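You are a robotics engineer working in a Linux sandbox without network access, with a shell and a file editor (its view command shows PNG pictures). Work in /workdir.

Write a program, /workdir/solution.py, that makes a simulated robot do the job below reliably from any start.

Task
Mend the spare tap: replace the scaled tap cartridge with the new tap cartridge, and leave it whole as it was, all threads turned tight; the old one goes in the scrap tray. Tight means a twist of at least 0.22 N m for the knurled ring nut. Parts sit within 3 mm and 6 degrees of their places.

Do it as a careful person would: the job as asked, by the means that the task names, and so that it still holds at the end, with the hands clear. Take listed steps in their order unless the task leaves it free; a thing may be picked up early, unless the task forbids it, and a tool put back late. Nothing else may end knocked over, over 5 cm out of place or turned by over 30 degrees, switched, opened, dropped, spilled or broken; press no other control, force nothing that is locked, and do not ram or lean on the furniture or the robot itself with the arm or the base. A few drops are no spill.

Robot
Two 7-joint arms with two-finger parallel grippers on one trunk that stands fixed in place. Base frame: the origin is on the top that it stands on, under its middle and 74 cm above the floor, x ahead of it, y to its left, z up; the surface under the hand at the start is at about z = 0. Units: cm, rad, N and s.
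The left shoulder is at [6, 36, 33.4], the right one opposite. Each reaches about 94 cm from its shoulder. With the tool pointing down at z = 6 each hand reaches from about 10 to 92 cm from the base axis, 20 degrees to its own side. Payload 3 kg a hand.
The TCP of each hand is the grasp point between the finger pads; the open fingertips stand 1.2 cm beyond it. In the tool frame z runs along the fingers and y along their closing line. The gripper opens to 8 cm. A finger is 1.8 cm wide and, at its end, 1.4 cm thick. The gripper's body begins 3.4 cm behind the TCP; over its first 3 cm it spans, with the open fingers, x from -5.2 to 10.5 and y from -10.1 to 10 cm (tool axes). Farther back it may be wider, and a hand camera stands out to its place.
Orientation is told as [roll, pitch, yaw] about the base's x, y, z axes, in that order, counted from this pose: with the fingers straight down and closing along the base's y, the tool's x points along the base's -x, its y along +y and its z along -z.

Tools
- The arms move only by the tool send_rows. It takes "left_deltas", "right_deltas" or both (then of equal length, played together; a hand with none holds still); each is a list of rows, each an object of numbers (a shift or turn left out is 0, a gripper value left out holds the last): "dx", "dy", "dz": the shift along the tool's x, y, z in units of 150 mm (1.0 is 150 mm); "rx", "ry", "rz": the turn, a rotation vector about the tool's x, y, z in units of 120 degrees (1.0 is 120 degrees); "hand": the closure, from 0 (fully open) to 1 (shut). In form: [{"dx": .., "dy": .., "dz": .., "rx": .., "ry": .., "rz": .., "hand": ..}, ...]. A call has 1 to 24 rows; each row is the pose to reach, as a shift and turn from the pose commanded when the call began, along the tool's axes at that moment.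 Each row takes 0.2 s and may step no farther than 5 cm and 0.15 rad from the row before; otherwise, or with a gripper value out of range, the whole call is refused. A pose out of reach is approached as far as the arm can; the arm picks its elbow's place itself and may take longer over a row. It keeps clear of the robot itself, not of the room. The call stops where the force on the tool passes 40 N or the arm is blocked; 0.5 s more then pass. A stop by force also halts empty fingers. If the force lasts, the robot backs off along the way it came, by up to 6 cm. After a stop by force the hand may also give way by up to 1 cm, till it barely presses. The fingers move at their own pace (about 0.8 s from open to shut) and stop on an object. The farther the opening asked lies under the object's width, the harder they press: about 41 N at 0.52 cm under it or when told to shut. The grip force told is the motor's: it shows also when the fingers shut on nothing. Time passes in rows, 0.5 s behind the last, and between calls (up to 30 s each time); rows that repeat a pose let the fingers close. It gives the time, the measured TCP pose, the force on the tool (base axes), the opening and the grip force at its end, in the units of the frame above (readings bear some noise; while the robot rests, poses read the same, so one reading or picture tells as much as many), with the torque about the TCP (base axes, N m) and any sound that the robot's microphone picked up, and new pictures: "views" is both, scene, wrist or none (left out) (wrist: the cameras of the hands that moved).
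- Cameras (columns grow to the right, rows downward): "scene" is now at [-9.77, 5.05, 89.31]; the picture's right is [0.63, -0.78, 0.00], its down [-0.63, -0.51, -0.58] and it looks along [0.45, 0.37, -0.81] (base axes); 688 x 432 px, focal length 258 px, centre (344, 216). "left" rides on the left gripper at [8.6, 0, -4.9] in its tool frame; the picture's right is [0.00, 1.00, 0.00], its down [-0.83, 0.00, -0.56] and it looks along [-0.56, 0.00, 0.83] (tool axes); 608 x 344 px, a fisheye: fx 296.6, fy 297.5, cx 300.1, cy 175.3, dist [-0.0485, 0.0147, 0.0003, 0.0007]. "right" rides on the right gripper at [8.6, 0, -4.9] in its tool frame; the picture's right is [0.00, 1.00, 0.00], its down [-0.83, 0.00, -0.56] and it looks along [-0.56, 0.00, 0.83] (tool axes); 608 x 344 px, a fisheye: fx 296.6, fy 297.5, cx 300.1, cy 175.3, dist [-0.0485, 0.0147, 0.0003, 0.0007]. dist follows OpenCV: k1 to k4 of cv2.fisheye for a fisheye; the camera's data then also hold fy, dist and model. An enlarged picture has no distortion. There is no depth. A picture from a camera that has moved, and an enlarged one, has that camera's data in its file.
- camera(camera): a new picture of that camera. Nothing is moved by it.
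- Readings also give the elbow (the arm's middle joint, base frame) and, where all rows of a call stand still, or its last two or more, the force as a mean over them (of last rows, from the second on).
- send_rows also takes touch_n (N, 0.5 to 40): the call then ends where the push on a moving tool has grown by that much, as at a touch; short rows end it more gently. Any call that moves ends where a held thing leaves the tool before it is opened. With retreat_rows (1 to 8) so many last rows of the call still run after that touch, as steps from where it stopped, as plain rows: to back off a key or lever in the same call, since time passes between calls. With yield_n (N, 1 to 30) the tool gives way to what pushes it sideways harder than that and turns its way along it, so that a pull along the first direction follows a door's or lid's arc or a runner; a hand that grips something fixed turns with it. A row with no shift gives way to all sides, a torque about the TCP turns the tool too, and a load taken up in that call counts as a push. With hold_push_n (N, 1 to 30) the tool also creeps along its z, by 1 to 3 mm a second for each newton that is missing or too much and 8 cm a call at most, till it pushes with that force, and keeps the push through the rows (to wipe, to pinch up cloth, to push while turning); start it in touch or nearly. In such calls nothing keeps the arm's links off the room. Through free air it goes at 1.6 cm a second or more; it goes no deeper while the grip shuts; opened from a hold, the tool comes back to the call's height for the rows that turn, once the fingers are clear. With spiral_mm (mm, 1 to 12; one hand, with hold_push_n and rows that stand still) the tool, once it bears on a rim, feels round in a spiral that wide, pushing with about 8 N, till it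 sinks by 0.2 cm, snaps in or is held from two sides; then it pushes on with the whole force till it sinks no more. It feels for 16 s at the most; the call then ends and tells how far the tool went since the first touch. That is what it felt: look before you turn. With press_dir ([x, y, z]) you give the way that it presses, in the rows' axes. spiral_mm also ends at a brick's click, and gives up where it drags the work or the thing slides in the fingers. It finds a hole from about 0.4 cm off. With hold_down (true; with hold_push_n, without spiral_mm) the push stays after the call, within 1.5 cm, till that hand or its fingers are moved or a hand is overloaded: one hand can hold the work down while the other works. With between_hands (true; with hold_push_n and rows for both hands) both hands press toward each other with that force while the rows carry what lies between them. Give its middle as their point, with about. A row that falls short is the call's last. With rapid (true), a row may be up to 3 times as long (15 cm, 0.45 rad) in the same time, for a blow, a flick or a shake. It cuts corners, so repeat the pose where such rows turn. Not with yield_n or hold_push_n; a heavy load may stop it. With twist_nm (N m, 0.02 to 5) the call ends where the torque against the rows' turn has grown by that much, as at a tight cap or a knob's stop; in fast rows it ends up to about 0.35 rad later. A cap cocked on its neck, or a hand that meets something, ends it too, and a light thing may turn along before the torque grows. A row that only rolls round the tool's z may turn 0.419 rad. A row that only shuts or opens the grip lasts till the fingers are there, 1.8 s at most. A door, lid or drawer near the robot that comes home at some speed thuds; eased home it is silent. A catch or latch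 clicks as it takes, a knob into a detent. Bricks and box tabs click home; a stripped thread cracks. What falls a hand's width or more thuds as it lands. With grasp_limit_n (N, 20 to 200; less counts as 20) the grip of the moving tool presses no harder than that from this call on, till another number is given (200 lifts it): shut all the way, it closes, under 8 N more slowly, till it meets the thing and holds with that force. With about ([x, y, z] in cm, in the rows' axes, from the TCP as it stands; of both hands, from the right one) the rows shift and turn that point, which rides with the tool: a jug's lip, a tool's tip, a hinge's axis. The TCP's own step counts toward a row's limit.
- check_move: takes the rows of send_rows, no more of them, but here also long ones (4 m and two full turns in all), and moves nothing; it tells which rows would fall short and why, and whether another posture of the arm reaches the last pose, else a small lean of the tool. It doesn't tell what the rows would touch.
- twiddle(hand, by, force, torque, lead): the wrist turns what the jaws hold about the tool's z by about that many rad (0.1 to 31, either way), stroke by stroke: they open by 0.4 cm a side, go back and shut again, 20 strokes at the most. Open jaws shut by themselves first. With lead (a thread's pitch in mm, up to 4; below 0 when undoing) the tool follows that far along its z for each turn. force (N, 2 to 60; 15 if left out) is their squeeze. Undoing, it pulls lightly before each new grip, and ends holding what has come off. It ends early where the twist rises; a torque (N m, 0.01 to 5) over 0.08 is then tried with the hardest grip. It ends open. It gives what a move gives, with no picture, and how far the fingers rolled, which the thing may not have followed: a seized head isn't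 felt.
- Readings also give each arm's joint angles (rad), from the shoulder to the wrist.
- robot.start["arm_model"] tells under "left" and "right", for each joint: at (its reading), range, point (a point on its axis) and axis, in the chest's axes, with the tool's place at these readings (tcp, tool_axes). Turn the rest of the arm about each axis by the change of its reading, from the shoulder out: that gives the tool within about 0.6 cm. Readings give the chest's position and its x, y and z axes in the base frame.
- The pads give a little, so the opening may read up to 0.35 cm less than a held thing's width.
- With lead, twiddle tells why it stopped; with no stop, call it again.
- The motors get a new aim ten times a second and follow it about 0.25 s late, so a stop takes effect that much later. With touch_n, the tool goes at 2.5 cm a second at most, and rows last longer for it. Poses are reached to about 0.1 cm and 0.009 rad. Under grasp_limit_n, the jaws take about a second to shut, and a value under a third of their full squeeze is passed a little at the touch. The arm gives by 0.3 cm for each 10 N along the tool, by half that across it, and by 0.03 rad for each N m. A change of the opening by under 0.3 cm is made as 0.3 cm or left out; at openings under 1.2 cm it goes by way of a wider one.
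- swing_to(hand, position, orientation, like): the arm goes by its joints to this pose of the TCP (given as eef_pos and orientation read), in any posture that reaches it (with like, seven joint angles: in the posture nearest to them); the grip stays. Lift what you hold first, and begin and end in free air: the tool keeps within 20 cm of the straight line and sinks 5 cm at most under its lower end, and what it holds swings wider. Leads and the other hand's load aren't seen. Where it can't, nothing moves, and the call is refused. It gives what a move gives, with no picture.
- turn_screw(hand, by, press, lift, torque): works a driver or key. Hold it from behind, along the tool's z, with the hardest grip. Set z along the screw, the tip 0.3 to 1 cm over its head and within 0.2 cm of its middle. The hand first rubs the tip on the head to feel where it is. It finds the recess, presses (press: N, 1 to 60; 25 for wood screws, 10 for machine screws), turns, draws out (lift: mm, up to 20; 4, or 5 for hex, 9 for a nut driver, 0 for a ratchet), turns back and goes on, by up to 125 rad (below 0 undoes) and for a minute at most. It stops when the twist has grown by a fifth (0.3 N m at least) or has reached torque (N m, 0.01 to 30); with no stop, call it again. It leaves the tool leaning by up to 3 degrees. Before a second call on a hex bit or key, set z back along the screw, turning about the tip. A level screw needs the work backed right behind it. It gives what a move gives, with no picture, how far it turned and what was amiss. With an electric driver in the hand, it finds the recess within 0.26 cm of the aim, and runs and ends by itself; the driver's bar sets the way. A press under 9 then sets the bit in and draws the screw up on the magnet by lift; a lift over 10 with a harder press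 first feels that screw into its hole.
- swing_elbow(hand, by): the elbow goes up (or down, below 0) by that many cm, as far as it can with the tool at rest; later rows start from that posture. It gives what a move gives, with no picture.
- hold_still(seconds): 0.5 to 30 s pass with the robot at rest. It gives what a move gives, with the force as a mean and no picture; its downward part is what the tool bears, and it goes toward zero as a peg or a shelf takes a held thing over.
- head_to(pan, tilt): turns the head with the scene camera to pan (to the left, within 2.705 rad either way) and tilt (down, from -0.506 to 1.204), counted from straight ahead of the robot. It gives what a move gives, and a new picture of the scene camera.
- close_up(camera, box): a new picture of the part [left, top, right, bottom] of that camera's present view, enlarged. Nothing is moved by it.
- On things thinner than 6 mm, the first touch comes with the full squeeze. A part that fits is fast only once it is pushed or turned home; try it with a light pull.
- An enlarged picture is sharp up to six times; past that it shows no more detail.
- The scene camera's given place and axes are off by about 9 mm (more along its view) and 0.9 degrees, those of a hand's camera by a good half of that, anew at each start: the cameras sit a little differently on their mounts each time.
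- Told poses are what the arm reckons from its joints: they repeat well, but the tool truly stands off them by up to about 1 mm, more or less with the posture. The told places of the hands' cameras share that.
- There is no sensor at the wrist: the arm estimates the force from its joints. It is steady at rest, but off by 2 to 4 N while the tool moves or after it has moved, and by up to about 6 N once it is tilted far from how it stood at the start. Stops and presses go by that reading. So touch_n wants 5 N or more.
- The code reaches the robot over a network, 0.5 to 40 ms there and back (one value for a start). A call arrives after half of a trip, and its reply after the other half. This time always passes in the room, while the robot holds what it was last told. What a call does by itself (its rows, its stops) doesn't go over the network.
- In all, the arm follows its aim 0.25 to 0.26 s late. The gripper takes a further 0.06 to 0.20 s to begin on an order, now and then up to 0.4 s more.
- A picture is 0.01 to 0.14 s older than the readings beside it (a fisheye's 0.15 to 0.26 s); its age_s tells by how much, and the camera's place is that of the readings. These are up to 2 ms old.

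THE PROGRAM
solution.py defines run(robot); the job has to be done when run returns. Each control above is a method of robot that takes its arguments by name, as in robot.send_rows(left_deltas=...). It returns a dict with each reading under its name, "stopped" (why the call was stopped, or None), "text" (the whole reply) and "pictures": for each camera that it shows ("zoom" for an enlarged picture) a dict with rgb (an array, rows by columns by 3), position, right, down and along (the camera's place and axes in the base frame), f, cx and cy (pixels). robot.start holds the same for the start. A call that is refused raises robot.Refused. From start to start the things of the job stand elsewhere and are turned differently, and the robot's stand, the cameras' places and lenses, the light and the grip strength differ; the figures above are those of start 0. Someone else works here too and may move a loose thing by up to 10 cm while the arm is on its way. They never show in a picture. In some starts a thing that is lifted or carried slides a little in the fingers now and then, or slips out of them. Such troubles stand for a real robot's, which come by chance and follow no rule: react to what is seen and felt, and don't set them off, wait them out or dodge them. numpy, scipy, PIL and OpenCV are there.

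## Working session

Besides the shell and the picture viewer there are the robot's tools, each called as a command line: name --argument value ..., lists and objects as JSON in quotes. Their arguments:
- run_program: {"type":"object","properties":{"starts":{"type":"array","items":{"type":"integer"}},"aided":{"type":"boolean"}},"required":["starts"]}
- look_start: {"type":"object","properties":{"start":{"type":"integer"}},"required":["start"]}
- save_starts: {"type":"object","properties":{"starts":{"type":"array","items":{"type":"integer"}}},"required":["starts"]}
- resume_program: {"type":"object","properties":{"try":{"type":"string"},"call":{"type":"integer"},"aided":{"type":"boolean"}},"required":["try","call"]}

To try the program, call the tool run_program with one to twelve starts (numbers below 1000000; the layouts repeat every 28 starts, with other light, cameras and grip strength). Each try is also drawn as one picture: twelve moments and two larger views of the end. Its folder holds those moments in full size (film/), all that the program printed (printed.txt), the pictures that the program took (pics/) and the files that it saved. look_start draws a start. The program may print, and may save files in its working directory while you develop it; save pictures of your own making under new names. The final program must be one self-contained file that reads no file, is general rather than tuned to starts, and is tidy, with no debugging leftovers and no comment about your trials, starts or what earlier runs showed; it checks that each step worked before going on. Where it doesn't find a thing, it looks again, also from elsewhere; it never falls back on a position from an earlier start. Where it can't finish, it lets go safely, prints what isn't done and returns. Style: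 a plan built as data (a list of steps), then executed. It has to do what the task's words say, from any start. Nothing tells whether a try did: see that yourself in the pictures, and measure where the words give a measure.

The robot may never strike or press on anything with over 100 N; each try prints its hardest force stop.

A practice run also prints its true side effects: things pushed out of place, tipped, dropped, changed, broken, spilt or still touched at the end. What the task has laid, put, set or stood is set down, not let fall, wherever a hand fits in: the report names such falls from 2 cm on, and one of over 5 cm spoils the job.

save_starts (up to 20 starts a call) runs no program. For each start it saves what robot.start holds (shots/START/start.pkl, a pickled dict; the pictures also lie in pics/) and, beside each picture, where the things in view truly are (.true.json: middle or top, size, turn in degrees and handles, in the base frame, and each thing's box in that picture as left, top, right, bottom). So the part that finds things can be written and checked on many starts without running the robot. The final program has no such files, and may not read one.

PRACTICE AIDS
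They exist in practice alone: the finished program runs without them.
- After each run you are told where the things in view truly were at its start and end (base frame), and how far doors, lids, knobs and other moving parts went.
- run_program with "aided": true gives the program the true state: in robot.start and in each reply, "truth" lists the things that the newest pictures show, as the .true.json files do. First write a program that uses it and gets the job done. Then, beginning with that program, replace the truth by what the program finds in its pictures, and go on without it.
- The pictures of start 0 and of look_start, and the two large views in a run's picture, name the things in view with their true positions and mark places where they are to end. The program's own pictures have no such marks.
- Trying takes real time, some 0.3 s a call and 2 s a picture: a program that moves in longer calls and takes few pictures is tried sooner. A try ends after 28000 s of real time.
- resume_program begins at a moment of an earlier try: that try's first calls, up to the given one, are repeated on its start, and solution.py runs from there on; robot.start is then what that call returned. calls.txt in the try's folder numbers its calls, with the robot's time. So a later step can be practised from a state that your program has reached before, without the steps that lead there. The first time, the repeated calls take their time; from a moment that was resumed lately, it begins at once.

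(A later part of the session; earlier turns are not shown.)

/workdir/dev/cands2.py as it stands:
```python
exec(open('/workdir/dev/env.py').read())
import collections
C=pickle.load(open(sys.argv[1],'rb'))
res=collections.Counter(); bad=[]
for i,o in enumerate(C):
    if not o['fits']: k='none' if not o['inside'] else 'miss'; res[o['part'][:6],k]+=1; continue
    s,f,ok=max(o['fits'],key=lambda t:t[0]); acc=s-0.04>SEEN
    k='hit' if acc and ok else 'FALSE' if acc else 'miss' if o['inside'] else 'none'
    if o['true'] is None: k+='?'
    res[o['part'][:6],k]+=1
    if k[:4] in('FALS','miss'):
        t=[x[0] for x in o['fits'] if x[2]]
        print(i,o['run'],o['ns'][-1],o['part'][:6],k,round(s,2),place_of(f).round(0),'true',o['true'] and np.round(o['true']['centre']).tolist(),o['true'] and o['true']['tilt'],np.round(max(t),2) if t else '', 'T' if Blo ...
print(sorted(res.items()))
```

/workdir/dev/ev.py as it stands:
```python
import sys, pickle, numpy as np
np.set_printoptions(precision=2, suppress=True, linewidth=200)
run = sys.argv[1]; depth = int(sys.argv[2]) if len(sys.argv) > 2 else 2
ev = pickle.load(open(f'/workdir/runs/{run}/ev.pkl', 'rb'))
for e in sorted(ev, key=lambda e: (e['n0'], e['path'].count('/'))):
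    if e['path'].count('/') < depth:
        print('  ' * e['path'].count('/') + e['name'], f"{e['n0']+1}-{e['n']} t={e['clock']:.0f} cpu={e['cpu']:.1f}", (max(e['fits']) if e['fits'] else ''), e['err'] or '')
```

run_program --starts '[100,98,88,59,56,61,102,103,105,106,107,108]' --aided true

```text
start 100: the program ran to its end; ended at 1642 s after 2776 calls; force stops 0; side effects: none; picture: runs/037_start100/film.png
truly, at the start (base frame, cm): new tap cartridge middle [19.6, 29.4, 4.2], turned -145.0 degrees; tap handle middle [35.5, 28.9, 15.0], turned -90.0 degrees; dome cover middle [35.5, 25.5, 12.3], turned -90.0 degrees; scrap tray top [19.3, 10.1, 0.4], turned 14.0 degrees; pump unit middle [52.5, -9.5, 7.6], turned -90.0 degrees; leaflet middle [55.5, 17.0, 13.3], turned -86.0 degrees; turned pump stand middle [52.5, -9.5, 5.0], turned -90.0 degrees; soap flask middle [43.5, -11.5, 5.6], turned -90.0 degrees; brush pot middle [28.5, -3.0, 2.4], turned -90.0 degrees; pump collar middle [35.0, -13.0, 1.0], turned -90.0 degrees; filter housing middle [39.1, 69.0, 6.9], turned -90.0 degrees; filter housing middle [30.3, 69.0, 6.9], turned -90.0 degrees; rail bow middle [52.4, -31.0, 7.5], turned -90.0 degrees; filter housing middle [21.5, 69.0, 6.9], turned -90.0 degrees; pump head middle [27.0, -13.8, 1.1], turned -90.0 degrees
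truly, at the end (base frame, cm): new tap cartridge middle [-2.9, 24.5, 1.6], turned -90.0 degrees; tap handle middle [36.8, 13.5, 1.7], turned -149.0 degrees; knurled ring nut middle [38.5, 7.4, 1.2], turned -95.0 degrees; dome cover middle [27.9, 18.0, 1.1], turned -60.0 degrees; scaled tap cartridge middle [19.2, 9.9, 4.6], turned -60.0 degrees; scrap tray top [19.3, 10.1, 0.4], turned 14.0 degrees; pump unit middle [52.5, -9.5, 7.6], turned -90.0 degrees; rail bow middle [52.4, -31.0, 7.5], turned -90.0 degrees; soap flask middle [43.5, -11.5, 5.6], turned -90.0 degrees; turned pump stand middle [52.5, -9.5, 5.0], turned -90.0 degrees; filter housing middle [30.3, 69.0, 6.9], turned -90.0 degrees; filter housing middle [21.5, 69.0, 6.9], turned -90.0 degrees; leaflet middle [67.9, -29.5, 13.3], turned -90.0 degrees; filter housing middle [39.1, 69.0, 6.9], turned -90.0 degrees; leaflet middle [55.5, 17.0, 13.3], turned -86.0 degrees; pump collar middle [35.0, -13.0, 1.0], turned -90.0 degrees
put the new cartridge in: the new cartridge left the fingers
DRAG new ca 239 [31.7, 36.9, 1.6] t90 -> [29.0, 32.3, 1.6] t90 [np.float64(6.0)]
DRAG new ca 276 [29.0, 32.3, 1.6] t90 -> [25.3, 25.8, 1.6] t90 [np.float64(7.5)]
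put the new cartridge in: the new cartridge left the fingers
DRAG new ca 390 [16.2, 25.8, 1.6] t90 -> [10.7, 23.8, 1.8] t90 [np.float64(7.5)]
DRAG new ca 425 [10.7, 23.8, 1.8] t90 -> [5.4, 22.4, 1.8] t90 [np.float64(7.5)]
put the new cartridge in: no hand can get at the new cartridge
DRAG new ca 476 [5.4, 22.4, 1.8] t90 -> [3.2, 23.2, 1.7] t90 [np.float64(4.5)]
DRAG new ca 599 [3.2, 23.2, 1.7] t90 -> [1.8, 24.0, 1.6] t90 [np.float64(4.5)]
put the new cartridge in: no hand can get at the new cartridge
DRAG new ca 728 [1.8, 24.0, 1.6] t90 -> [1.8, 24.0, 1.6] t90 []
DRAG new ca 834 [1.8, 24.0, 1.6] t90 -> [1.9, 24.0, 1.6] t90 [np.float64(4.5)]
put the new cartridge in: no hand can get at the new cartridge
DRAG new ca 959 [1.9, 24.0, 1.6] t90 -> [1.9, 24.0, 1.6] t90 []
DRAG new ca 1133 [1.9, 24.0, 1.6] t90 -> [-0.3, 21.0, 1.6] t90 [np.float64(4.5)]
put the new cartridge in: no hand can get at the new cartridge
DRAG new ca 1440 [-0.3, 21.0, 1.6] t90 -> [0.9, 18.4, 1.6] t90 [np.float64(3.0)]
DRAG new ca 1630 [0.9, 18.4, 1.6] t90 -> [0.8, 11.0, 1.6] t90 [np.float64(7.5)]
put the new cartridge in: the new cartridge left the fingers
DRAG new ca 1806 [0.5, 20.2, 1.6] t90 -> [-1.6, 23.1, 1.6] t90 [np.float64(4.5)]
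DRAG new ca 1961 [-1.6, 23.1, 1.6] t90 -> [-1.6, 23.1, 1.6] t90 []
put the new cartridge in: no hand can get at the new cartridge
DRAG new ca 2129 [-1.6, 23.1, 1.6] t90 -> [-2.9, 24.5, 1.6] t90 [np.float64(3.0)]
DRAG new ca 2304 [-2.9, 24.5, 1.6] t90 -> [-2.9, 24.5, 1.6] t90 []
put the new cartridge in: no hand can get at the new cartridge
DRAG new ca 2490 [-2.9, 24.5, 1.6] t90 -> [-2.9, 24.5, 1.6] t90 []
DRAG new ca 2648 [-2.9, 24.5, 1.6] t90 -> [-2.9, 24.5, 1.6] t90 []
put the new cartridge in: no hand can get at the new cartridge
Stopped: it went wrong too often. Not done: put the new cartridge in; screw the ring nut on tight; press the dome cover on; put the handle on; take the hands away
real 3502

start 98: the program ran to its end; ended at 490 s after 368 calls; force stops 0; side effects: none; picture: runs/037_start98/film.png
truly, at the start (base frame, cm): new tap cartridge middle [20.7, 28.7, 4.2], turned 41.0 degrees; tap handle middle [35.5, 28.9, 15.0], turned -90.0 degrees; dome cover middle [35.5, 25.5, 12.3], turned -90.0 degrees; scrap tray top [33.5, 41.2, 0.4], turned 95.0 degrees; leaflet middle [53.2, 21.1, 13.3], turned -92.0 degrees; filter housing middle [39.1, 69.0, 6.9], turned -90.0 degrees; pump unit middle [52.5, -9.5, 7.6], turned -90.0 degrees; filter housing middle [30.3, 69.0, 6.9], turned -90.0 degrees; turned pump stand middle [52.5, -9.5, 5.0], turned -90.0 degrees; scrap tray middle [33.5, 41.2, 1.1], turned 95.0 degrees; filter housing middle [21.5, 69.0, 6.9], turned -90.0 degrees; soap flask middle [43.5, -11.5, 5.6], turned -90.0 degrees
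truly, at the end (base frame, cm): new tap cartridge middle [35.3, 25.5, 10.8], turned -92.0 degrees; tap handle middle [35.5, 28.9, 15.0], turned -91.0 degrees; knurled ring nut middle [35.5, 25.5, 11.5], turned -100.0 degrees; dome cover middle [35.5, 25.5, 12.3], turned -73.0 degrees; scaled tap cartridge middle [34.6, 43.5, 4.6], turned -60.0 degrees; scrap tray top [33.5, 41.2, 0.4], turned 95.0 degrees; pump unit middle [52.5, -9.5, 7.6], turned -90.0 degrees; rail bow middle [52.4, -31.0, 7.5], turned -90.0 degrees; soap flask middle [43.5, -11.5, 5.6], turned -90.0 degrees; turned pump stand middle [52.5, -9.5, 5.0], turned -90.0 degrees; filter housing middle [30.3, 69.0, 6.9], turned -90.0 degrees; filter housing middle [21.5, 69.0, 6.9], turned -90.0 degrees; filter housing middle [39.1, 69.0, 6.9], turned -90.0 degrees; leaflet middle [67.9, -29.5, 13.3], turned -90.0 degrees; pump collar middle [35.0, -13.0, 1.0], turned -90.0 degrees
The tap is mended.
real 773

start 88: the program ran to its end; ended at 462 s after 359 calls; force stops 0; side effects: none; picture: runs/037_start88/film.png
truly, at the start (base frame, cm): new tap cartridge middle [22.2, 26.4, 4.2], turned 131.0 degrees; tap handle middle [35.5, 28.9, 15.0], turned -90.0 degrees; dome cover middle [35.5, 25.5, 12.3], turned -90.0 degrees; scrap tray top [32.0, 11.0, 0.4], turned 2.0 degrees; pump unit middle [52.5, -9.5, 7.6], turned -90.0 degrees; soap flask middle [43.5, -11.5, 5.6], turned -90.0 degrees; filter housing middle [30.3, 69.0, 6.9], turned -90.0 degrees; filter housing middle [39.1, 69.0, 6.9], turned -90.0 degrees; turned pump stand middle [52.5, -9.5, 5.0], turned -90.0 degrees
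truly, at the end (base frame, cm): new tap cartridge middle [35.3, 25.5, 10.8], turned -90.0 degrees; tap handle middle [35.5, 28.8, 15.0], turned -90.0 degrees; dome cover middle [35.5, 25.5, 12.3], turned -124.0 degrees; scaled tap cartridge middle [31.8, 10.9, 4.6], turned -60.0 degrees; scrap tray top [32.0, 11.0, 0.4], turned 2.0 degrees; pump unit middle [52.5, -9.5, 7.6], turned -90.0 degrees; rail bow middle [52.4, -31.0, 7.5], turned -90.0 degrees; soap flask middle [43.5, -11.5, 5.6], turned -90.0 degrees; turned pump stand middle [52.5, -9.5, 5.0], turned -90.0 degrees; filter housing middle [30.3, 69.0, 6.9], turned -90.0 degrees; leaflet middle [67.9, -29.5, 13.3], turned -90.0 degrees; filter housing middle [21.5, 69.0, 6.9], turned -90.0 degrees; filter housing middle [39.1, 69.0, 6.9], turned -90.0 degrees; pump collar middle [35.0, -13.0, 1.0], turned -90.0 degrees
The tap is mended.
real 747

start 59: the program ran to its end; ended at 502 s after 384 calls; force stops 0; side effects: none; picture: runs/037_start59/film.png
truly, at the start (base frame, cm): new tap cartridge middle [41.3, 35.1, 4.2], turned 161.0 degrees; tap handle middle [35.5, 28.9, 15.0], turned -90.0 degrees; dome cover middle [35.5, 25.5, 12.3], turned -90.0 degrees; scrap tray top [18.7, 13.1, 0.4], turned 30.0 degrees; pump unit middle [52.5, -9.5, 7.6], turned -90.0 degrees; leaflet middle [60.4, 34.9, 13.3], turned -89.0 degrees; filter housing middle [39.1, 69.0, 6.9], turned -90.0 degrees; turned pump stand middle [52.5, -9.5, 5.0], turned -90.0 degrees; soap flask middle [43.5, -11.5, 5.6], turned -90.0 degrees; filter housing middle [30.3, 69.0, 6.9], turned -90.0 degrees; filter housing middle [21.5, 69.0, 6.9], turned -90.0 degrees
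truly, at the end (base frame, cm): new tap cartridge middle [35.3, 25.5, 10.8], turned -90.0 degrees; tap handle middle [35.5, 28.8, 15.0], turned -90.0 degrees; dome cover middle [35.5, 25.5, 12.3], turned 158.0 degrees; scaled tap cartridge middle [18.8, 12.9, 4.6], turned -90.0 degrees; scrap tray top [18.7, 13.1, 0.4], turned 30.0 degrees; pump unit middle [52.5, -9.5, 7.6], turned -90.0 degrees; rail bow middle [52.4, -31.0, 7.5], turned -90.0 degrees; soap flask middle [43.5, -11.5, 5.6], turned -90.0 degrees; turned pump stand middle [52.5, -9.5, 5.0], turned -90.0 degrees; filter housing middle [30.3, 69.0, 6.9], turned -90.0 degrees; filter housing middle [21.5, 69.0, 6.9], turned -90.0 degrees; leaflet middle [67.9, -29.5, 13.3], turned -90.0 degrees; filter housing middle [39.1, 69.0, 6.9], turned -90.0 degrees; pump collar middle [35.0, -13.0, 1.0], turned -90.0 degrees
take the handle off: the handle left the fingers
The tap is mended.
real 764

start 56: the program ran to its end; ended at 446 s after 357 calls; force stops 0; side effects: none; picture: runs/037_start56/film.png
truly, at the start (base frame, cm): new tap cartridge middle [24.6, 32.5, 4.2], turned -102.0 degrees; tap handle middle [35.5, 28.9, 15.0], turned -90.0 degrees; dome cover middle [35.5, 25.5, 12.3], turned -90.0 degrees; scrap tray top [22.8, 11.2, 0.4], turned 11.0 degrees; pump unit middle [52.5, -9.5, 7.6], turned -90.0 degrees; turned pump stand middle [52.5, -9.5, 5.0], turned -90.0 degrees; soap flask middle [43.5, -11.5, 5.6], turned -90.0 degrees; leaflet middle [57.6, 20.7, 13.3], turned -103.0 degrees; brush pot middle [28.5, -3.0, 2.4], turned -90.0 degrees; pump collar middle [35.0, -13.0, 1.0], turned -90.0 degrees; rail bow middle [52.4, -31.0, 7.5], turned -90.0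 degrees; filter housing middle [39.1, 69.0, 6.9], turned -90.0 degrees; filter housing middle [30.3, 69.0, 6.9], turned -90.0 degrees; pump head middle [27.0, -13.8, 1.1], turned -90.0 degrees; filter housing middle [21.5, 69.0, 6.9], turned -90.0 degrees; scrap tray middle [22.8, 11.2, 1.1], turned 11.0 degrees
truly, at the end (base frame, cm): new tap cartridge middle [35.4, 25.5, 10.8], turned -90.0 degrees; tap handle middle [35.5, 28.9, 15.0], turned -90.0 degrees; dome cover middle [35.5, 25.5, 12.3], turned 66.0 degrees; scaled tap cartridge middle [22.7, 11.1, 4.6], turned -90.0 degrees; scrap tray top [22.8, 11.2, 0.4], turned 11.0 degrees; pump unit middle [52.5, -9.5, 7.6], turned -90.0 degrees; rail bow middle [52.4, -31.0, 7.5], turned -90.0 degrees; soap flask middle [43.5, -11.5, 5.6], turned -90.0 degrees; turned pump stand middle [52.5, -9.5, 5.0], turned -90.0 degrees; filter housing middle [30.3, 69.0, 6.9], turned -90.0 degrees; filter housing middle [21.5, 69.0, 6.9], turned -90.0 degrees; leaflet middle [67.9, -29.5, 13.3], turned -90.0 degrees; filter housing middle [39.1, 69.0, 6.9], turned -90.0 degrees; pump collar middle [35.0, -13.0, 1.0], turned -90.0 degrees
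The tap is mended.
real 697

start 61: the program ran to its end; ended at 543 s after 410 calls; force stops 0; side effects: none; picture: runs/037_start61/film.png
truly, at the start (base frame, cm): new tap cartridge middle [32.5, 51.4, 4.2], turned -68.0 degrees; tap handle middle [35.5, 38.9, 15.0], turned -90.0 degrees; dome cover middle [35.5, 35.5, 12.3], turned -90.0 degrees; scrap tray top [18.7, 25.0, 0.4], turned 14.0 degrees; pump unit middle [52.5, 0.5, 7.6], turned -90.0 degrees; soap flask middle [43.5, -1.5, 5.6], turned -90.0 degrees; turned pump stand middle [52.5, 0.5, 5.0], turned -90.0 degrees; rail bow middle [52.4, -21.0, 7.5], turned -90.0 degrees
truly, at the end (base frame, cm): new tap cartridge middle [35.3, 35.5, 10.8], turned -90.0 degrees; tap handle middle [35.5, 38.9, 15.0], turned -90.0 degrees; dome cover middle [35.5, 35.5, 12.3], turned -59.0 degrees; scaled tap cartridge middle [17.8, 24.8, 4.6], turned -60.0 degrees; scrap tray top [18.7, 25.0, 0.4], turned 14.0 degrees; rail bow middle [52.4, -21.0, 7.5], turned -90.0 degrees; pump unit middle [52.5, 0.5, 7.6], turned -90.0 degrees; soap flask middle [43.5, -1.5, 5.6], turned -90.0 degrees; leaflet middle [67.9, -19.5, 13.3], turned -90.0 degrees; turned pump stand middle [52.5, 0.5, 5.0], turned -90.0 degrees; long drilled block middle [52.5, -21.0, 1.7], turned -90.0 degrees; caddy base middle [40.6, -19.5, 2.7], turned -90.0 degrees; filter housing middle [30.3, 79.0, 6.9], turned -90.0 degrees; pump collar middle [35.0, -3.0, 1.0], turned -90.0 degrees; filter housing middle [21.5, 79.0, 6.9], turned -90.0 degrees; filter housing middle [39.1, 79.0, 6.9], turned -90.0 degrees
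unscrew the ring nut: the ring nut left the fingers
The tap is mended.
real 844

start 102: the program ran to its end; ended at 413 s after 326 calls; force stops 0; side effects: none; picture: runs/037_start102/film.png
truly, at the start (base frame, cm): new tap cartridge middle [25.1, 36.5, 4.2], turned 2.0 degrees; tap handle middle [30.5, 28.9, 15.0], turned -90.0 degrees; dome cover middle [30.5, 25.5, 12.3], turned -90.0 degrees; scrap tray top [24.1, 11.1, 0.4], turned 19.0 degrees; filter housing middle [34.1, 69.0, 6.9], turned -90.0 degrees; filter housing middle [25.3, 69.0, 6.9], turned -90.0 degrees; pump unit middle [47.5, -9.5, 7.6], turned -90.0 degrees; filter housing middle [16.5, 69.0, 6.9], turned -90.0 degrees; turned pump stand middle [47.5, -9.5, 5.0], turned -90.0 degrees; soap flask middle [38.5, -11.5, 5.6], turned -90.0 degrees; leaflet middle [61.4, 31.5, 13.3], turned -90.0 degrees; housing seal middle [38.0, 80.7, 0.4], turned -90.0 degrees
truly, at the end (base frame, cm): new tap cartridge middle [30.3, 25.5, 10.8], turned -90.0 degrees; tap handle middle [30.5, 28.8, 15.0], turned -90.0 degrees; dome cover middle [30.5, 25.5, 12.3], turned -45.0 degrees; scaled tap cartridge middle [23.7, 11.1, 4.6], turned -91.0 degrees; scrap tray top [24.1, 11.1, 0.4], turned 19.0 degrees; pump unit middle [47.5, -9.5, 7.6], turned -90.0 degrees; rail bow middle [47.4, -31.0, 7.5], turned -90.0 degrees; turned pump stand middle [47.5, -9.5, 5.0], turned -90.0 degrees; soap flask middle [38.5, -11.5, 5.6], turned -90.0 degrees; leaflet middle [62.9, -29.5, 13.3], turned -90.0 degrees; filter housing middle [34.1, 69.0, 6.9], turned -90.0 degrees; filter housing middle [25.3, 69.0, 6.9], turned -90.0 degrees; filter housing middle [16.5, 69.0, 6.9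], turned -90.0 degrees
The tap is mended.
real 637

start 103: the program ran to its end; ended at 466 s after 365 calls; force stops 0; side effects: none; picture: runs/037_start103/film.png
truly, at the start (base frame, cm): new tap cartridge middle [22.7, 24.8, 4.2], turned 177.0 degrees; tap handle middle [35.5, 28.9, 15.0], turned -90.0 degrees; dome cover middle [35.5, 25.5, 12.3], turned -90.0 degrees; scrap tray top [28.7, 6.8, 0.4], turned 2.0 degrees; pump unit middle [52.5, -9.5, 7.6], turned -90.0 degrees; leaflet middle [56.1, 17.2, 13.3], turned -94.0 degrees; turned pump stand middle [52.5, -9.5, 5.0], turned -90.0 degrees; soap flask middle [43.5, -11.5, 5.6], turned -90.0 degrees; filter housing middle [39.1, 69.0, 6.9], turned -90.0 degrees; filter housing middle [30.3, 69.0, 6.9], turned -90.0 degrees
truly, at the end (base frame, cm): new tap cartridge middle [35.4, 25.5, 10.8], turned -89.0 degrees; tap handle middle [35.5, 28.8, 15.0], turned -89.0 degrees; dome cover middle [35.5, 25.5, 12.3], turned 106.0 degrees; scaled tap cartridge middle [28.5, 6.6, 4.6], turned -91.0 degrees; scrap tray top [28.7, 6.8, 0.4], turned 2.0 degrees; pump unit middle [52.5, -9.5, 7.6], turned -90.0 degrees; rail bow middle [52.4, -31.0, 7.5], turned -90.0 degrees; soap flask middle [43.5, -11.5, 5.6], turned -90.0 degrees; turned pump stand middle [52.5, -9.5, 5.0], turned -90.0 degrees; filter housing middle [30.3, 69.0, 6.9], turned -90.0 degrees; filter housing middle [21.5, 69.0, 6.9], turned -90.0 degrees; filter housing middle [39.1, 69.0, 6.9], turned -90.0 degrees; leaflet middle [67.9, -29.5, 13.3], turned -90.0 degrees; pump collar middle [35.0, -13.0, 1.0], turned -90.0 degrees; leaflet middle [56.1, 17.2, 13.3], turned -94.0 degrees
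screw the ring nut on tight: the ring nut has been moved
The tap is mended.
real 705

start 105: the program ran to its end; ended at 416 s after 325 calls; force stops 0; side effects: none; picture: runs/037_start105/film.png
truly, at the start (base frame, cm): new tap cartridge middle [26.6, 29.0, 4.2], turned -82.0 degrees; tap handle middle [35.5, 23.9, 15.0], turned -90.0 degrees; dome cover middle [35.5, 20.5, 12.3], turned -90.0 degrees; scrap tray top [32.8, 7.1, 0.4], turned -29.0 degrees; leaflet middle [67.9, -34.5, 13.3], turned -90.0 degrees; rail bow middle [52.4, -36.0, 7.5], turned -90.0 degrees; pump unit middle [52.5, -14.5, 7.6], turned -90.0 degrees; filter housing middle [39.1, 64.0, 6.9], turned -90.0 degrees; long drilled block middle [52.5, -36.0, 1.7], turned -90.0 degrees; filter housing middle [30.3, 64.0, 6.9], turned -90.0 degrees; filter housing middle [21.5, 64.0, 6.9], turned -90.0 degrees; turned pump stand middle [52.5, -14.5, 5.0], turned -90.0 degrees; leaflet middle [59.9, 28.6, 13.3], turned -110.0 degrees
truly, at the end (base frame, cm): new tap cartridge middle [35.3, 20.5, 10.8], turned -90.0 degrees; tap handle middle [35.5, 23.8, 15.0], turned -90.0 degrees; dome cover middle [35.5, 20.5, 12.3], turned -43.0 degrees; scaled tap cartridge middle [32.7, 6.8, 4.6], turned -60.0 degrees; scrap tray top [32.8, 7.1, 0.4], turned -29.0 degrees; pump unit middle [52.5, -14.5, 7.6], turned -90.0 degrees; turned pump stand middle [52.5, -14.5, 5.0], turned -90.0 degrees; soap flask middle [43.5, -16.5, 5.6], turned -90.0 degrees; rail bow middle [52.4, -36.0, 7.5], turned -90.0 degrees; filter housing middle [30.3, 64.0, 6.9], turned -90.0 degrees; filter housing middle [21.5, 64.0, 6.9], turned -90.0 degrees; filter housing middle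 [39.1, 64.0, 6.9], turned -90.0 degrees; pump collar middle [35.0, -18.0, 1.0], turned -90.0 degrees
The tap is mended.
real 622

start 106: the program ran to its end; ended at 486 s after 400 calls; force stops 0; side effects: none; picture: runs/037_start106/film.png
truly, at the start (base frame, cm): new tap cartridge middle [26.0, 41.9, 4.2], turned 21.0 degrees; tap handle middle [30.5, 33.9, 15.0], turned -90.0 degrees; dome cover middle [30.5, 30.5, 12.3], turned -90.0 degrees; scrap tray top [31.8, 13.7, 0.4], turned -14.0 degrees; pump unit middle [47.5, -4.5, 7.6], turned -90.0 degrees; turned pump stand middle [47.5, -4.5, 5.0], turned -90.0 degrees; leaflet middle [54.8, 22.3, 13.3], turned -91.0 degrees; soap flask middle [38.5, -6.5, 5.6], turned -90.0 degrees; filter housing middle [34.1, 74.0, 6.9], turned -90.0 degrees; rail bow middle [47.4, -26.0, 7.5], turned -90.0 degrees; filter housing middle [25.3, 74.0, 6.9], turned -90.0 degrees; scrap tray middle [31.8, 13.7, 1.1], turned -14.0 degrees; pump collar middle [30.0, -8.0, 1.0], turned -90.0 degrees; leaflet middle [62.9, -24.5, 13.3], turned -90.0 degrees; brush pot middle [23.5, 2.0, 2.4], turned -90.0 degrees
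truly, at the end (base frame, cm): new tap cartridge middle [30.4, 30.5, 10.8], turned -90.0 degrees; tap handle middle [30.5, 33.9, 15.0], turned -90.0 degrees; dome cover middle [30.5, 30.5, 12.3], turned -134.0 degrees; scaled tap cartridge middle [31.7, 13.7, 4.6], turned -90.0 degrees; scrap tray top [31.8, 13.7, 0.4], turned -14.0 degrees; pump unit middle [47.5, -4.5, 7.6], turned -90.0 degrees; rail bow middle [47.4, -26.0, 7.5], turned -90.0 degrees; turned pump stand middle [47.5, -4.5, 5.0], turned -90.0 degrees; leaflet middle [62.9, -24.5, 13.3], turned -90.0 degrees; soap flask middle [38.5, -6.5, 5.6], turned -90.0 degrees; filter housing middle [34.1, 74.0, 6.9], turned -90.0 degrees; filter housing middle [25.3, 74.0, 6.9], turned -90.0 degrees; long drilled block middle [47.5, -26.0, 1.7], turned -90.0 degrees; filter housing middle [16.5, 74.0, 6.9], turned -90.0 degrees; caddy base middle [35.6, -24.5, 2.7], turned -90.0 degrees
The tap is mended.
real 761

start 107: the program ran to its end; ended at 1185 s after 871 calls; force stops 1, the hardest at 40 N; side effects: none; picture: runs/037_start107/film.png
truly, at the start (base frame, cm): new tap cartridge middle [28.1, 46.2, 4.2], turned -149.0 degrees; tap handle middle [30.5, 33.9, 15.0], turned -90.0 degrees; dome cover middle [30.5, 30.5, 12.3], turned -90.0 degrees; scrap tray top [22.9, 16.1, 0.4], turned 6.0 degrees; pump unit middle [47.5, -4.5, 7.6], turned -90.0 degrees; turned pump stand middle [47.5, -4.5, 5.0], turned -90.0 degrees; soap flask middle [38.5, -6.5, 5.6], turned -90.0 degrees; rail bow middle [47.4, -26.0, 7.5], turned -90.0 degrees; leaflet middle [62.9, -24.5, 13.3], turned -90.0 degrees; leaflet middle [58.8, 29.9, 13.3], turned -98.0 degrees; filter housing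 middle [34.1, 74.0, 6.9], turned -90.0 degrees; filter housing middle [25.3, 74.0, 6.9], turned -90.0 degrees
truly, at the end (base frame, cm): new tap cartridge middle [30.4, 30.5, 10.8], turned -91.0 degrees; tap handle middle [30.5, 33.8, 15.0], turned -90.0 degrees; dome cover middle [30.5, 30.5, 12.3], turned 71.0 degrees; scaled tap cartridge middle [22.6, 15.5, 4.6], turned -84.0 degrees; scrap tray top [22.9, 16.1, 0.4], turned 6.0 degrees; pump unit middle [47.5, -4.5, 7.6], turned -90.0 degrees; rail bow middle [47.4, -26.0, 7.5], turned -90.0 degrees; turned pump stand middle [47.5, -4.5, 5.0], turned -90.0 degrees; leaflet middle [62.9, -24.5, 13.3], turned -90.0 degrees; soap flask middle [38.5, -6.5, 5.6], turned -90.0 degrees; filter housing middle [34.1, 74.0, 6.9], turned -90.0 degrees; filter housing middle [25.3, 74.0, 6.9], turned -90.0 degrees; long drilled block middle [47.5, -26.0, 1.7], turned -90.0 degrees; filter housing middle [16.5, 74.0, 6.9], turned -90.0 degrees; caddy base middle [35.6, -24.5, 2.7], turned -90.0 degrees
screw the ring nut on tight: the ring nut has been moved
screw the ring nut on tight: the right hand was held up: out of reach
DRAG ring n 313 [19.8, 31.5, 1.2] t0 -> [20.7, 32.7, 1.2] t0 []
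DRAG ring n 349 [20.7, 32.7, 1.2] t0 -> [20.7, 31.3, 1.2] t0 [np.float64(1.5)]
screw the ring nut on tight: no hand can get at the ring nut
DRAG ring n 373 [20.7, 31.3, 1.2] t0 -> [21.4, 32.3, 1.2] t0 []
screw the ring nut on tight: the right hand was held up: stopped in row 7 (right hand): the force on the tool passed its limit at 40 N (the readings are from after the stop); the commanded pose is now the measured one
DRAG ring n 423 [21.4, 32.3, 1.2] t0 -> [20.8, 33.5, 1.2] t0 []
DRAG ring n 448 [20.8, 33.5, 1.2] t0 -> [20.8, 33.5, 1.2] t0 [np.float64(1.5)]
screw the ring nut on tight: no hand can get at the ring nut
DRAG ring n 475 [20.8, 33.5, 1.2] t0 -> [20.1, 32.3, 1.2] t0 []
DRAG ring n 502 [20.1, 32.3, 1.2] t0 -> [21.0, 31.1, 1.2] t0 []
screw the ring nut on tight: no hand can get at the ring nut
DRAG ring n 549 [21.0, 31.1, 1.2] t0 -> [22.3, 33.5, 1.2] t0 []
DRAG ring n 575 [22.3, 33.5, 1.2] t0 -> [21.0, 32.9, 1.2] t0 []
screw the ring nut on tight: no hand can get at the ring nut
DRAG ring n 612 [21.0, 32.9, 1.2] t0 -> [21.0, 32.9, 1.2] t0 []
DRAG ring n 634 [21.0, 32.9, 1.2] t0 -> [20.2, 34.1, 1.2] t0 []
screw the ring nut on tight: no hand can get at the ring nut
DRAG ring n 661 [20.2, 34.1, 1.2] t0 -> [20.2, 34.1, 1.2] t0 []
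DRAG ring n 692 [20.2, 34.1, 1.2] t0 -> [17.4, 29.0, 1.2] t0 []
screw the ring nut on tight: no hand can get at the ring nut
DRAG ring n 719 [17.4, 29.0, 1.2] t0 -> [14.1, 22.7, 1.2] t0 [np.float64(7.5)]
The tap is mended.
real 1572

start 108: the program ran to its end; ended at 456 s after 381 calls; force stops 0; side effects: none; picture: runs/037_start108/film.png
truly, at the start (base frame, cm): new tap cartridge middle [29.4, 43.0, 4.2], turned -71.0 degrees; tap handle middle [35.5, 33.9, 15.0], turned -90.0 degrees; dome cover middle [35.5, 30.5, 12.3], turned -90.0 degrees; scrap tray top [27.6, 17.8, 0.4], turned -28.0 degrees; leaflet middle [54.2, 39.7, 13.3], turned -100.0 degrees; pump unit middle [52.5, -4.5, 7.6], turned -90.0 degrees; soap flask middle [43.5, -6.5, 5.6], turned -90.0 degrees; turned pump stand middle [52.5, -4.5, 5.0], turned -90.0 degrees; filter housing middle [39.1, 74.0, 6.9], turned -90.0 degrees; rail bow middle [52.4, -26.0, 7.5], turned -90.0 degrees; filter housing middle [30.3, 74.0, 6.9], turned -90.0 degrees
truly, at the end (base frame, cm): new tap cartridge middle [35.3, 30.5, 10.8], turned -90.0 degrees; tap handle middle [35.5, 33.8, 15.0], turned -90.0 degrees; dome cover middle [35.5, 30.5, 12.3], turned -68.0 degrees; scaled tap cartridge middle [27.4, 17.6, 4.6], turned -90.0 degrees; scrap tray top [27.6, 17.8, 0.4], turned -28.0 degrees; pump unit middle [52.5, -4.5, 7.6], turned -90.0 degrees; rail bow middle [52.4, -26.0, 7.5], turned -90.0 degrees; soap flask middle [43.5, -6.5, 5.6], turned -90.0 degrees; turned pump stand middle [52.5, -4.5, 5.0], turned -90.0 degrees; leaflet middle [67.9, -24.5, 13.3], turned -90.0 degrees; filter housing middle [30.3, 74.0, 6.9], turned -90.0 degrees; filter housing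 middle [21.5, 74.0, 6.9], turned -90.0 degrees; filter housing middle [39.1, 74.0, 6.9], turned -90.0 degrees; long drilled block middle [52.5, -26.0, 1.7], turned -90.0 degrees; pump collar middle [35.0, -8.0, 1.0], turned -90.0 degrees; caddy base middle [40.6, -24.5, 2.7], turned -90.0 degrees
The tap is mended.
real 734
```

```bash
cd /workdir; python dev/ev.py 037_start107 4 | awk '/mount:ring nut/{f=1} f' | head -90 | cut -c1-190
```

```text
mount:ring nut 261-271 t=356 cpu=0.8 0.47 Setback('the ring nut has been moved')
  hold:right:ring nut 261-271 t=356 cpu=0.8 0.47 Setback('the ring nut has been moved')
    take:ring nut 261-271 t=356 cpu=0.8 0.47 Setback('the ring nut has been moved')
      pick:right:ring nut 261-271 t=356 cpu=0.8 0.47 Setback('the ring nut has been moved')
come_free 272-274 t=363 cpu=0.0  
mount:ring nut 275-303 t=395 cpu=9.0 0.46 Setback('the right hand was held up: out of reach')
  hold:right:ring nut 275-303 t=395 cpu=9.0 0.46 Setback('the right hand was held up: out of reach')
    take:ring nut 275-303 t=395 cpu=9.0 0.46 Setback('the right hand was held up: out of reach')
      pick:right:ring nut 275-292 t=376 cpu=4.8 0.46 
      pick:right:ring nut 293-303 t=395 cpu=4.3 0.46 Setback('the right hand was held up: out of reach')
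come_free 304-306 t=402 cpu=0.0  
mount:ring nut 307-366 t=483 cpu=37.3 0.51 Setback('no hand can get at the ring nut')
  hold:right:ring nut 307-366 t=483 cpu=37.3 0.51 Setback('no hand can get at the ring nut')
    take:ring nut 307-366 t=483 cpu=37.3 0.51 Setback('no hand can get at the ring nut')
      pick:right:ring nut 307-306 t=402 cpu=0.1  
      pick:right:ring nut 307-306 t=402 cpu=2.6  
      pick:left:ring nut 307-306 t=402 cpu=0.6  
      pick:right:ring nut 307-306 t=402 cpu=0.0  
      pick:left:ring nut 307-306 t=402 cpu=0.0  
      pick:right:ring nut 307-306 t=402 cpu=0.0  
      pick:left:ring nut 307-306 t=402 cpu=0.0  
      inspect:ring nut 307-311 t=410 cpu=0.5 0.41 
      pick:right:ring nut 312-311 t=410 cpu=0.1  
      pick:right:ring nut 312-313 t=410 cpu=2.8  
      pick:left:ring nut 314-313 t=410 cpu=0.7  
      pick:right:ring nut 314-313 t=410 cpu=0.0  
      pick:left:ring nut 314-313 t=410 cpu=0.0  
      pick:right:ring nut 314-313 t=410 cpu=0.0  
      pick:left:ring nut 314-313 t=410 cpu=0.0  
      drag_free:ring nut 314-335 t=435 cpu=7.9  
      search:ring nut 336-344 t=444 cpu=2.6 0.51 
      pick:right:ring nut 345-344 t=444 cpu=0.1  
      pick:right:ring nut 345-344 t=444 cpu=2.7  
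      pick:left:ring nut 345-344 t=444 cpu=0.7  
      pick:right:ring nut 345-344 t=444 cpu=0.0  
      pick:left:ring nut 345-344 t=444 cpu=0.0  
      pick:right:ring nut 345-344 t=444 cpu=0.0  
      pick:left:ring nut 345-344 t=444 cpu=0.0  
      inspect:ring nut 345-349 t=455 cpu=0.6 0.51 
      pick:right:ring nut 350-349 t=455 cpu=0.1  
      pick:right:ring nut 350-349 t=455 cpu=2.6  
      pick:left:ring nut 350-349 t=455 cpu=0.7  
      pick:right:ring nut 350-349 t=455 cpu=0.1  
      pick:left:ring nut 350-349 t=455 cpu=0.0  
      pick:right:ring nut 350-349 t=455 cpu=0.0  
      pick:left:ring nut 350-349 t=455 cpu=0.0  
      drag_free:ring nut 350-357 t=476 cpu=5.2  
      search:ring nut 358-366 t=483 cpu=2.6 0.49 
come_free 367-368 t=492 cpu=0.0  
      pick:right:ring nut 367-366 t=483 cpu=0.1  
      pick:right:ring nut 367-366 t=483 cpu=3.0  
      pick:left:ring nut 367-366 t=483 cpu=0.7  
      pick:right:ring nut 367-366 t=483 cpu=0.0  
      pick:left:ring nut 367-366 t=483 cpu=0.0  
      pick:right:ring nut 367-366 t=483 cpu=0.0  
      pick:left:ring nut 367-366 t=483 cpu=0.0  
mount:ring nut 369-415 t=561 cpu=21.6 0.51 Setback('the right hand was held up: stopped in row 7 (right hand): the force on the tool passed its limit at 40 N (the readings are from after the
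  hold:right:ring nut 369-415 t=561 cpu=21.6 0.51 Setback('the right hand was held up: stopped in row 7 (right hand): the force on the tool passed its limit at 40 N (the readings are from af
    take:ring nut 369-415 t=561 cpu=21.6 0.51 Setback('the right hand was held up: stopped in row 7 (right hand): the force on the tool passed its limit at 40 N (the readings are from after 
      pick:right:ring nut 369-368 t=492 cpu=0.0  
      pick:right:ring nut 369-368 t=492 cpu=2.7  
      pick:left:ring nut 369-368 t=492 cpu=0.7  
      pick:right:ring nut 369-368 t=492 cpu=0.0  
      pick:left:ring nut 369-368 t=492 cpu=0.0  
      pick:right:ring nut 369-368 t=492 cpu=0.0  
      pick:left:ring nut 369-368 t=492 cpu=0.0  
      inspect:ring nut 369-373 t=500 cpu=0.4 0.36 
      pick:right:ring nut 374-373 t=500 cpu=0.0  
      pick:right:ring nut 374-373 t=500 cpu=2.6  
      pick:left:ring nut 374-373 t=500 cpu=0.6  
      pick:right:ring nut 374-373 t=500 cpu=0.0  
      pick:left:ring nut 374-373 t=500 cpu=0.0  
      pick:right:ring nut 374-373 t=500 cpu=0.0  
      pick:left:ring nut 374-373 t=500 cpu=0.0  
      drag_free:ring nut 374-386 t=524 cpu=5.3  
      search:ring nut 387-395 t=531 cpu=2.5 0.46 
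      pick:right:ring nut 396-395 t=531 cpu=0.0  
      pick:right:ring nut 396-395 t=531 cpu=2.3  
      pick:left:ring nut 396-395 t=531 cpu=0.6  
      pick:right:ring nut 396-395 t=531 cpu=0.0  
      pick:left:ring nut 396-395 t=531 cpu=0.0  
      pick:right:ring nut 396-395 t=531 cpu=0.0  
      pick:left:ring nut 396-395 t=531 cpu=0.0  
      inspect:ring nut 396-400 t=542 cpu=0.4 0.45 
      pick:right:ring nut 401-400 t=542 cpu=0.0  
      pick:right:ring nut 401-415 t=561 cpu=3.0 0.51 Setback('the right hand was held up: stopped in row 7 (right hand): the force on the tool passed its limit at 40 N (the readings are from
come_free 416-418 t=568 cpu=0.0  
mount:ring nut 419-468 t=634 cpu=32.1 0.51 Setback('no hand can get at the ring nut')
  hold:right:ring nut 419-468 t=634 cpu=32.1 0.51 Setback('no hand can get at the ring nut')
    take:ring nut 419-468 t=634 cpu=32.1 0.51 Setback('no hand can get at the ring nut')
```

```bash
cd /workdir; cat dev/why.py; cat dev/calls.py; python dev/cands2.py /tmp/c1.pkl
```

```text
exec(open('/workdir/dev/env.py').read())
import collections
for a in sys.argv[1:]:
    run=a.split(':')[0]; ev=evs(run); L=load(run)
    e=next(e for e in ev if e['name'].startswith('hold') and e['err'] and 'no hand' in e['err']) if ':' not in a else None
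    n=e['n'] if e else int(a.split(':')[1]); job=job_at(run,n); room=job.room
    part=PARTS[e['name'].split(':')[-1] if e else a.split(':')[2]]; frame=room.places()[part]
    print(run,n,part.name,place_of(frame),'yaw',round(np.degrees(yaw_of(frame))),'tilt',round(tilt_of(frame),2),{p.name:place_of(f).round(0).tolist() for p,f in room.loose.items() if p is not part})
    obstacles=room.robot+room.clutter if part in room.mounted else room.obstacles(part)
    for hand in job.hands:
        for use in USES:
            c=collections.Counter(); best=-9
            for g in job.grasps(hand,part,frame[2,:3],use):
                goal=frame@g.frame; pts=hand_points(g.grip.width+1.6)
                if carry(goal,pts)[:,2].min()<0.2+room.ground(place_of(goal)): c['table']+=1
                elif not hand.suits(goal): c['suits']+=1
                else:
                    d=[clearance([o],swept(goal,pts)) for o in obstacles]; best=max(best,min(d))
                    c['ok' if min(d)>0.2 else f'o{np.argmin(d)}']+=1
            if c: print('  ',hand.side,use,dict(c),round(best,2))
    if e: print('  checks:',[r['reply']['text'][:150] for r in L[e['n0']:e['n']] if r['name']=='check_move' and 'every row' not in r['reply']['text']][:2], sum(r['name']=='check_move' for r in L[e['n0']:e['n']]))
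"""Moves of a run between two calls."""
exec(open('/workdir/dev/env.py').read())
L=load(sys.argv[1]); lo,hi=int(sys.argv[2]),int(sys.argv[3]); checks=0
for r in L[lo-1:hi]:
    rep=r['reply']
    if r['name']=='check_move':
        checks+=1
        if len(sys.argv)>4 and 'every row' not in rep['text']: print('   check',rep['text'][:int(sys.argv[4])].replace('\n',' '))
    if r['name'] in('send_rows','swing_to','swing_elbow'):
        s='left' if 'left_deltas' in r['args'] or r['args'].get('hand')=='left' else 'right'
        t=rep['text']; i=t.find('out of reach')
        print(r['n'],f'c{checks}' if checks else '',r['name'][:7],'/'.join(t.split(':')[0] for t in r['tag'].split('/')[-2:]),s[0],np.round(rep[s+'_eef_pos']).astype(int).tolist(),np.round(rep[s+'_orientation'],1).tolist(),'e',np.round(rep[s+'_elbow']).astype(int).tolist(),'q',np.round(rep[s+'_joint angles'],1).tolist(),(rep.get('stopped') or '')[:80],t[i+50:i+260].split('\n')[0] if i>0 else ''); checks=0
14 029_start0 988 dome c FALSE 0.46 [25. 25.  2.] true [25.0, 25.0, 3.0] 179  
27 029_start12 295 dome c miss 0.1 [26. 24.  2.] true [25.0, 27.0, 1.0] 0  
28 029_start12 315 dome c miss 0.17 [24. 28.  0.] true [25.0, 27.0, 1.0] 0  
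29 029_start12 339 dome c miss 0.1 [14.  8.  2.] true [25.0, 27.0, 1.0] 0  
32 029_start12 636 scaled FALSE? 0.29 [23. 13.  0.] true None None  T
33 029_start12 666 scaled FALSE? 0.33 [23. 14.  0.] true None None  T
42 029_start17 479 handle FALSE 0.43 [38. 22.  2.] true [35.0, 21.0, 2.0] 0 0.25 
47 029_start17 1430 ring n FALSE 0.5 [36. 18. -0.] true [36.0, 18.0, 3.0] 180 0.2 
48 029_start17 1497 scaled FALSE 0.33 [29. 24. -0.] true [32.0, 18.0, 2.0] 90 0.03 
52 029_start17 1633 scaled FALSE? 0.37 [22. 18.  2.] true None None  T
91 029_start6 485 handle miss 0.21 [15.  6.  2.] true [15.0, 3.0, 2.0] 90 0.21 
101 031_start56 341 handle FALSE 0.28 [33.  2.  2.] true [37.0, 2.0, 2.0] 0  
112 031_start60 183 scaled miss 0.17 [48. 30.  2.] true [35.0, 26.0, 11.0] 0  
128 032_start64 68 new ca FALSE 0.24 [25. 45.  2.] true [24.0, 48.0, 4.0] 0  
214 034_start26 2990 scaled miss 0.19 [17. 10.  2.] true [13.0, 12.0, 2.0] 90 0.19 
215 034_start26 3008 scaled miss 0.23 [17. 10.  2.] true [13.0, 12.0, 2.0] 90 0.23 
270 035_start92 352 ring n miss 0.23 [19.  4.  2.] true [20.0, 3.0, 2.0] 77 0.23 
273 036_start100 86 handle miss 0.18 [42.  3.  2.] true [45.0, 0.0, 2.0] 0  
274 036_start100 118 handle miss 0.21 [48. 25.  2.] true [45.0, 0.0, 2.0] 0  
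275 036_start100 173 handle miss 0.21 [48. 25.  2.] true [45.0, 0.0, 2.0] 0  
[(('dome c', 'FALSE'), 1), (('dome c', 'hit'), 23), (('dome c', 'miss'), 3), (('dome c', 'none'), 8), (('handle', 'FALSE'), 2), (('handle', 'hit'), 52), (('handle', 'miss'), 4), (('handle', 'none'), 6), (('new ca', 'FALSE'), 1), (('new ca', 'hit'), 69), (('new ca', 'none'), 1), (('ring n', 'FALSE'), 1), (('ring n', 'hit'), 43), (('ring n', 'miss'), 1), (('ring n', 'none'), 10), (('scaled', 'FALSE'), 1), (('scaled', 'FALSE?'), 3), (('scaled', 'hit'), 57), (('scaled', 'miss'), 3), (('scaled', 'none'), 3)]
```

```bash
cd /workdir; python dev/calls.py 037_start107 272 336 160 | cut -c1-330 | awk '!(/check/ && seen[substr($0,20,90)]++)'; python dev/why.py "037_start107:275:ring nut" "037_start107:307:ring nut"; python dev/calls.py 037_start107 401 418 | cut -c1-250
```

```text
273  send_ro come_free r [20, 26, 12] [-0.0, -0.0, 2.6] e [19, -15, 55] q [0.8, 0.6, 0.6, 1.9, -0.4, 0.8, -1.0]  
276 c1 swing_e approach/travel r [20, 26, 12] [0.0, -0.0, 2.6] e [16, -15, 56] q [1.0, 0.6, 0.4, 1.9, -0.3, 0.7, -1.1]  w 1
278 c1 send_ro approach/travel r [20, 26, 10] [0.0, -0.0, 2.6] e [17, -14, 55] q [1.0, 0.6, 0.4, 1.9, -0.3, 0.7, -1.1]  
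283 c2 send_ro search/travel r [22, 26, 26] [0.0, 0.3, -3.1] e [13, -19, 61] q [1.0, 0.4, 0.4, 1.8, -0.5, 1.0, -1.5]  
   check right hand would fall short: row 3 (row 3: the arm would meet the other arm; short by 0.6 cm and 0.122 rad; no clear posture reaches the last pose from here; it
290 c4 send_ro search/travel r [16, 18, 25] [-0.0, 0.0, 1.0] e [9, -25, 64] q [1.0, 0.1, 0.4, 2.2, -0.1, 0.9, 0.4]  
295 c2 send_ro approach/travel r [20, 31, 10] [0.0, -0.2, 2.4] e [20, -13, 51] q [0.9, 0.8, 0.5, 1.7, -0.3, 0.6, -0.9]  
298  send_ro pick/grip r [20, 31, 10] [0.0, -0.2, 2.4] e [20, -12, 51] q [0.9, 0.8, 0.5, 1.7, -0.3, 0.6, -0.9]  
299  send_ro pick/grip r [20, 31, 4] [0.0, -0.2, 2.4] e [20, -11, 48] q [0.9, 0.9, 0.4, 1.7, -0.3, 0.6, -0.9]  
302  send_ro pick/grip r [20, 31, 4] [-0.0, -0.2, 2.4] e [20, -11, 48] q [0.9, 0.9, 0.5, 1.7, -0.3, 0.6, -0.9]  
303  send_ro pick/grip r [20, 31, 3] [-0.0, -0.2, 2.4] e [20, -10, 48] q [0.9, 0.9, 0.4, 1.7, -0.3, 0.5, -0.9]  w 5 (row 5: the arm would meet the robot's body; short by 0.6 cm and 0.0 rad)
305  send_ro come_free r [20, 31, 11] [-0.0, -0.2, 2.4] e [20, -13, 52] q [0.9, 0.7, 0.5, 1.8, -0.3, 0.6, -0.9]  
309 c2 send_ro inspect/travel r [23, 33, 14] [-0.0, 0.0, -2.6] e [21, -12, 49] q [0.8, 0.8, 0.7, 1.5, -0.6, 1.0, -2.0]  
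   check right hand would fall short: row 6, 7 (row 6: the arm would meet the robot's body; short by 1.5 cm and 0.0 rad; no clear posture reaches the last pose from here
   check right hand would fall short: row 5, 6 (row 5: the arm would meet the robot's body; short by 5.9 cm and 0.0 rad; another posture of the arm reaches the last pose
   check right hand would fall short: row 4, 5, 6, 7 (row 4: the arm would meet the robot's body; short by 0.7 cm and 0.0 rad; another posture of the arm reaches the las
   check right hand would fall short: row 5, 6, 7 (row 5: the arm would meet the robot's body; short by 5.9 cm and 0.0 rad; another posture of the arm reaches the last p
   check right hand would fall short: row 5, 6 (row 5: the arm would meet the robot's body; short by 0.9 cm and 0.0 rad; another posture of the arm reaches the last pose
   check right hand would fall short: row 2, 3, 4, 5 (row 2: the arm would meet the robot's body; short by 0.6 cm and 0.0 rad; no clear posture reaches the last pose fro
   check right hand would fall short: row 3, 4, 5, 6 (row 3: the arm would meet the robot's body; short by 0.6 cm and 0.0 rad; no clear posture reaches the last pose fro
329 c17 swing_e drag_free/travel r [23, 33, 14] [-0.0, 0.0, -2.6] e [17, -11, 51] q [1.0, 0.8, 0.4, 1.5, -0.3, 0.9, -2.2]  w 1
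331 c1 send_ro drag_free/travel r [19, 27, 10] [-0.0, -0.3, 2.8] e [18, -14, 54] q [0.9, 0.6, 0.4, 1.9, 0.1, 0.7, -1.6]  
332  send_ro take/drag_free r [19, 27, 10] [-0.0, -0.3, 2.8] e [18, -14, 54] q [0.9, 0.6, 0.4, 1.9, 0.1, 0.7, -1.6]  
333  send_ro take/drag_free r [19, 27, 3] [-0.0, -0.3, 2.8] e [20, -12, 50] q [0.9, 0.8, 0.4, 1.8, 0.1, 0.6, -1.6]  
334  send_ro take/drag_free r [19, 28, 3] [-0.0, -0.3, 2.8] e [20, -11, 49] q [1.0, 0.8, 0.4, 1.8, 0.1, 0.6, -1.6]  
335  send_ro take/drag_free r [19, 28, 11] [-0.0, -0.3, 2.8] e [18, -14, 54] q [0.9, 0.7, 0.4, 1.8, 0.1, 0.7, -1.6]  
037_start107 275 ring nut [19.94 25.96  0.01] yaw -120 tilt 0.0 {'handle': [36.0, 18.0, -0.0], 'dome cover': [35.0, 11.0, 0.0], 'scaled cartridge': [23.0, 16.0, 0.0]}
   right 0 {'o6': 11, 'o2': 7, 'suits': 4, 'ok': 2} 0.66
   right 1 {'table': 1416, 'o6': 259, 'suits': 313, 'o2': 220, 'o7': 130, 'o14': 13, 'ok': 18, 'o0': 7} 0.99
   right 2 {'table': 168, 'o6': 12, 'o2': 6, 'suits': 4, 'ok': 1, 'o17': 1} 0.37
   right 3 {'table': 168} -9
   left 0 {'suits': 24} -9
   left 1 {'table': 1416, 'suits': 851, 'o6': 4, 'o17': 13, 'o14': 2, 'o2': 89, 'o15': 1} 0.01
   left 2 {'table': 168, 'suits': 24} -9
   left 3 {'table': 168} -9
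037_start107 307 ring nut [19.79 31.51 -0.  ] yaw 0 tilt 0.0 {'handle': [36.0, 18.0, -0.0], 'dome cover': [35.0, 11.0, 0.0], 'scaled cartridge': [23.0, 16.0, 0.0]}
   right 0 {'o7': 10, 'o6': 5, 'o2': 5, 'suits': 4} -0.12
   right 1 {'table': 1416, 'o7': 367, 'o6': 91, 'o2': 150, 'suits': 337, 'o17': 2, 'o3': 6, 'o0': 7} 0.17
   right 2 {'table': 192} -9
   right 3 {'table': 168} -9
   left 0 {'suits': 24} -9
   left 1 {'table': 1416, 'suits': 892, 'o2': 68} -0.94
   left 2 {'table': 192} -9
   left 3 {'table': 168} -9
405 c4 send_ro approach/travel r [21, 32, 13] [0.0, -0.0, 2.4] e [18, -12, 52] q [1.0, 0.7, 0.4, 1.6, -0.4, 0.9, -0.8]  
406  send_ro approach/travel r [21, 32, 11] [0.0, -0.0, 2.4] e [18, -11, 50] q [1.0, 0.8, 0.4, 1.6, -0.4, 0.9, -0.8]  
409  send_ro pick/grip r [21, 32, 11] [0.0, -0.0, 2.4] e [18, -11, 50] q [1.0, 0.8, 0.4, 1.6, -0.4, 0.9, -0.8]  
410  send_ro pick/grip r [21, 32, 10] [0.0, -0.0, 2.4] e [18, -11, 50] q [1.0, 0.8, 0.4, 1.6, -0.4, 0.9, -0.8]  
411  send_ro pick/grip r [21, 32, 5] [0.0, -0.0, 2.4] e [19, -9, 47] q [1.0, 0.9, 0.4, 1.5, -0.4, 0.8, -0.8]  
414  send_ro pick/grip r [21, 32, 5] [-0.0, 0.0, 2.4] e [19, -9, 47] q [1.0, 0.9, 0.4, 1.5, -0.4, 0.8, -0.8]  
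415  send_ro pick/grip r [21, 32, 3] [-0.0, 0.0, 2.4] e [18, -8, 46] q [1.0, 0.9, 0.4, 1.5, -0.5, 0.8, -0.7] stopped in row 7 (right hand): the force on the tool passed its limit at 40 N (t 
417  send_ro come_free r [21, 32, 11] [-0.0, 0.0, 2.4] e [18, -11, 50] q [1.0, 0.8, 0.4, 1.6, -0.4, 0.9, -0.8]  
```

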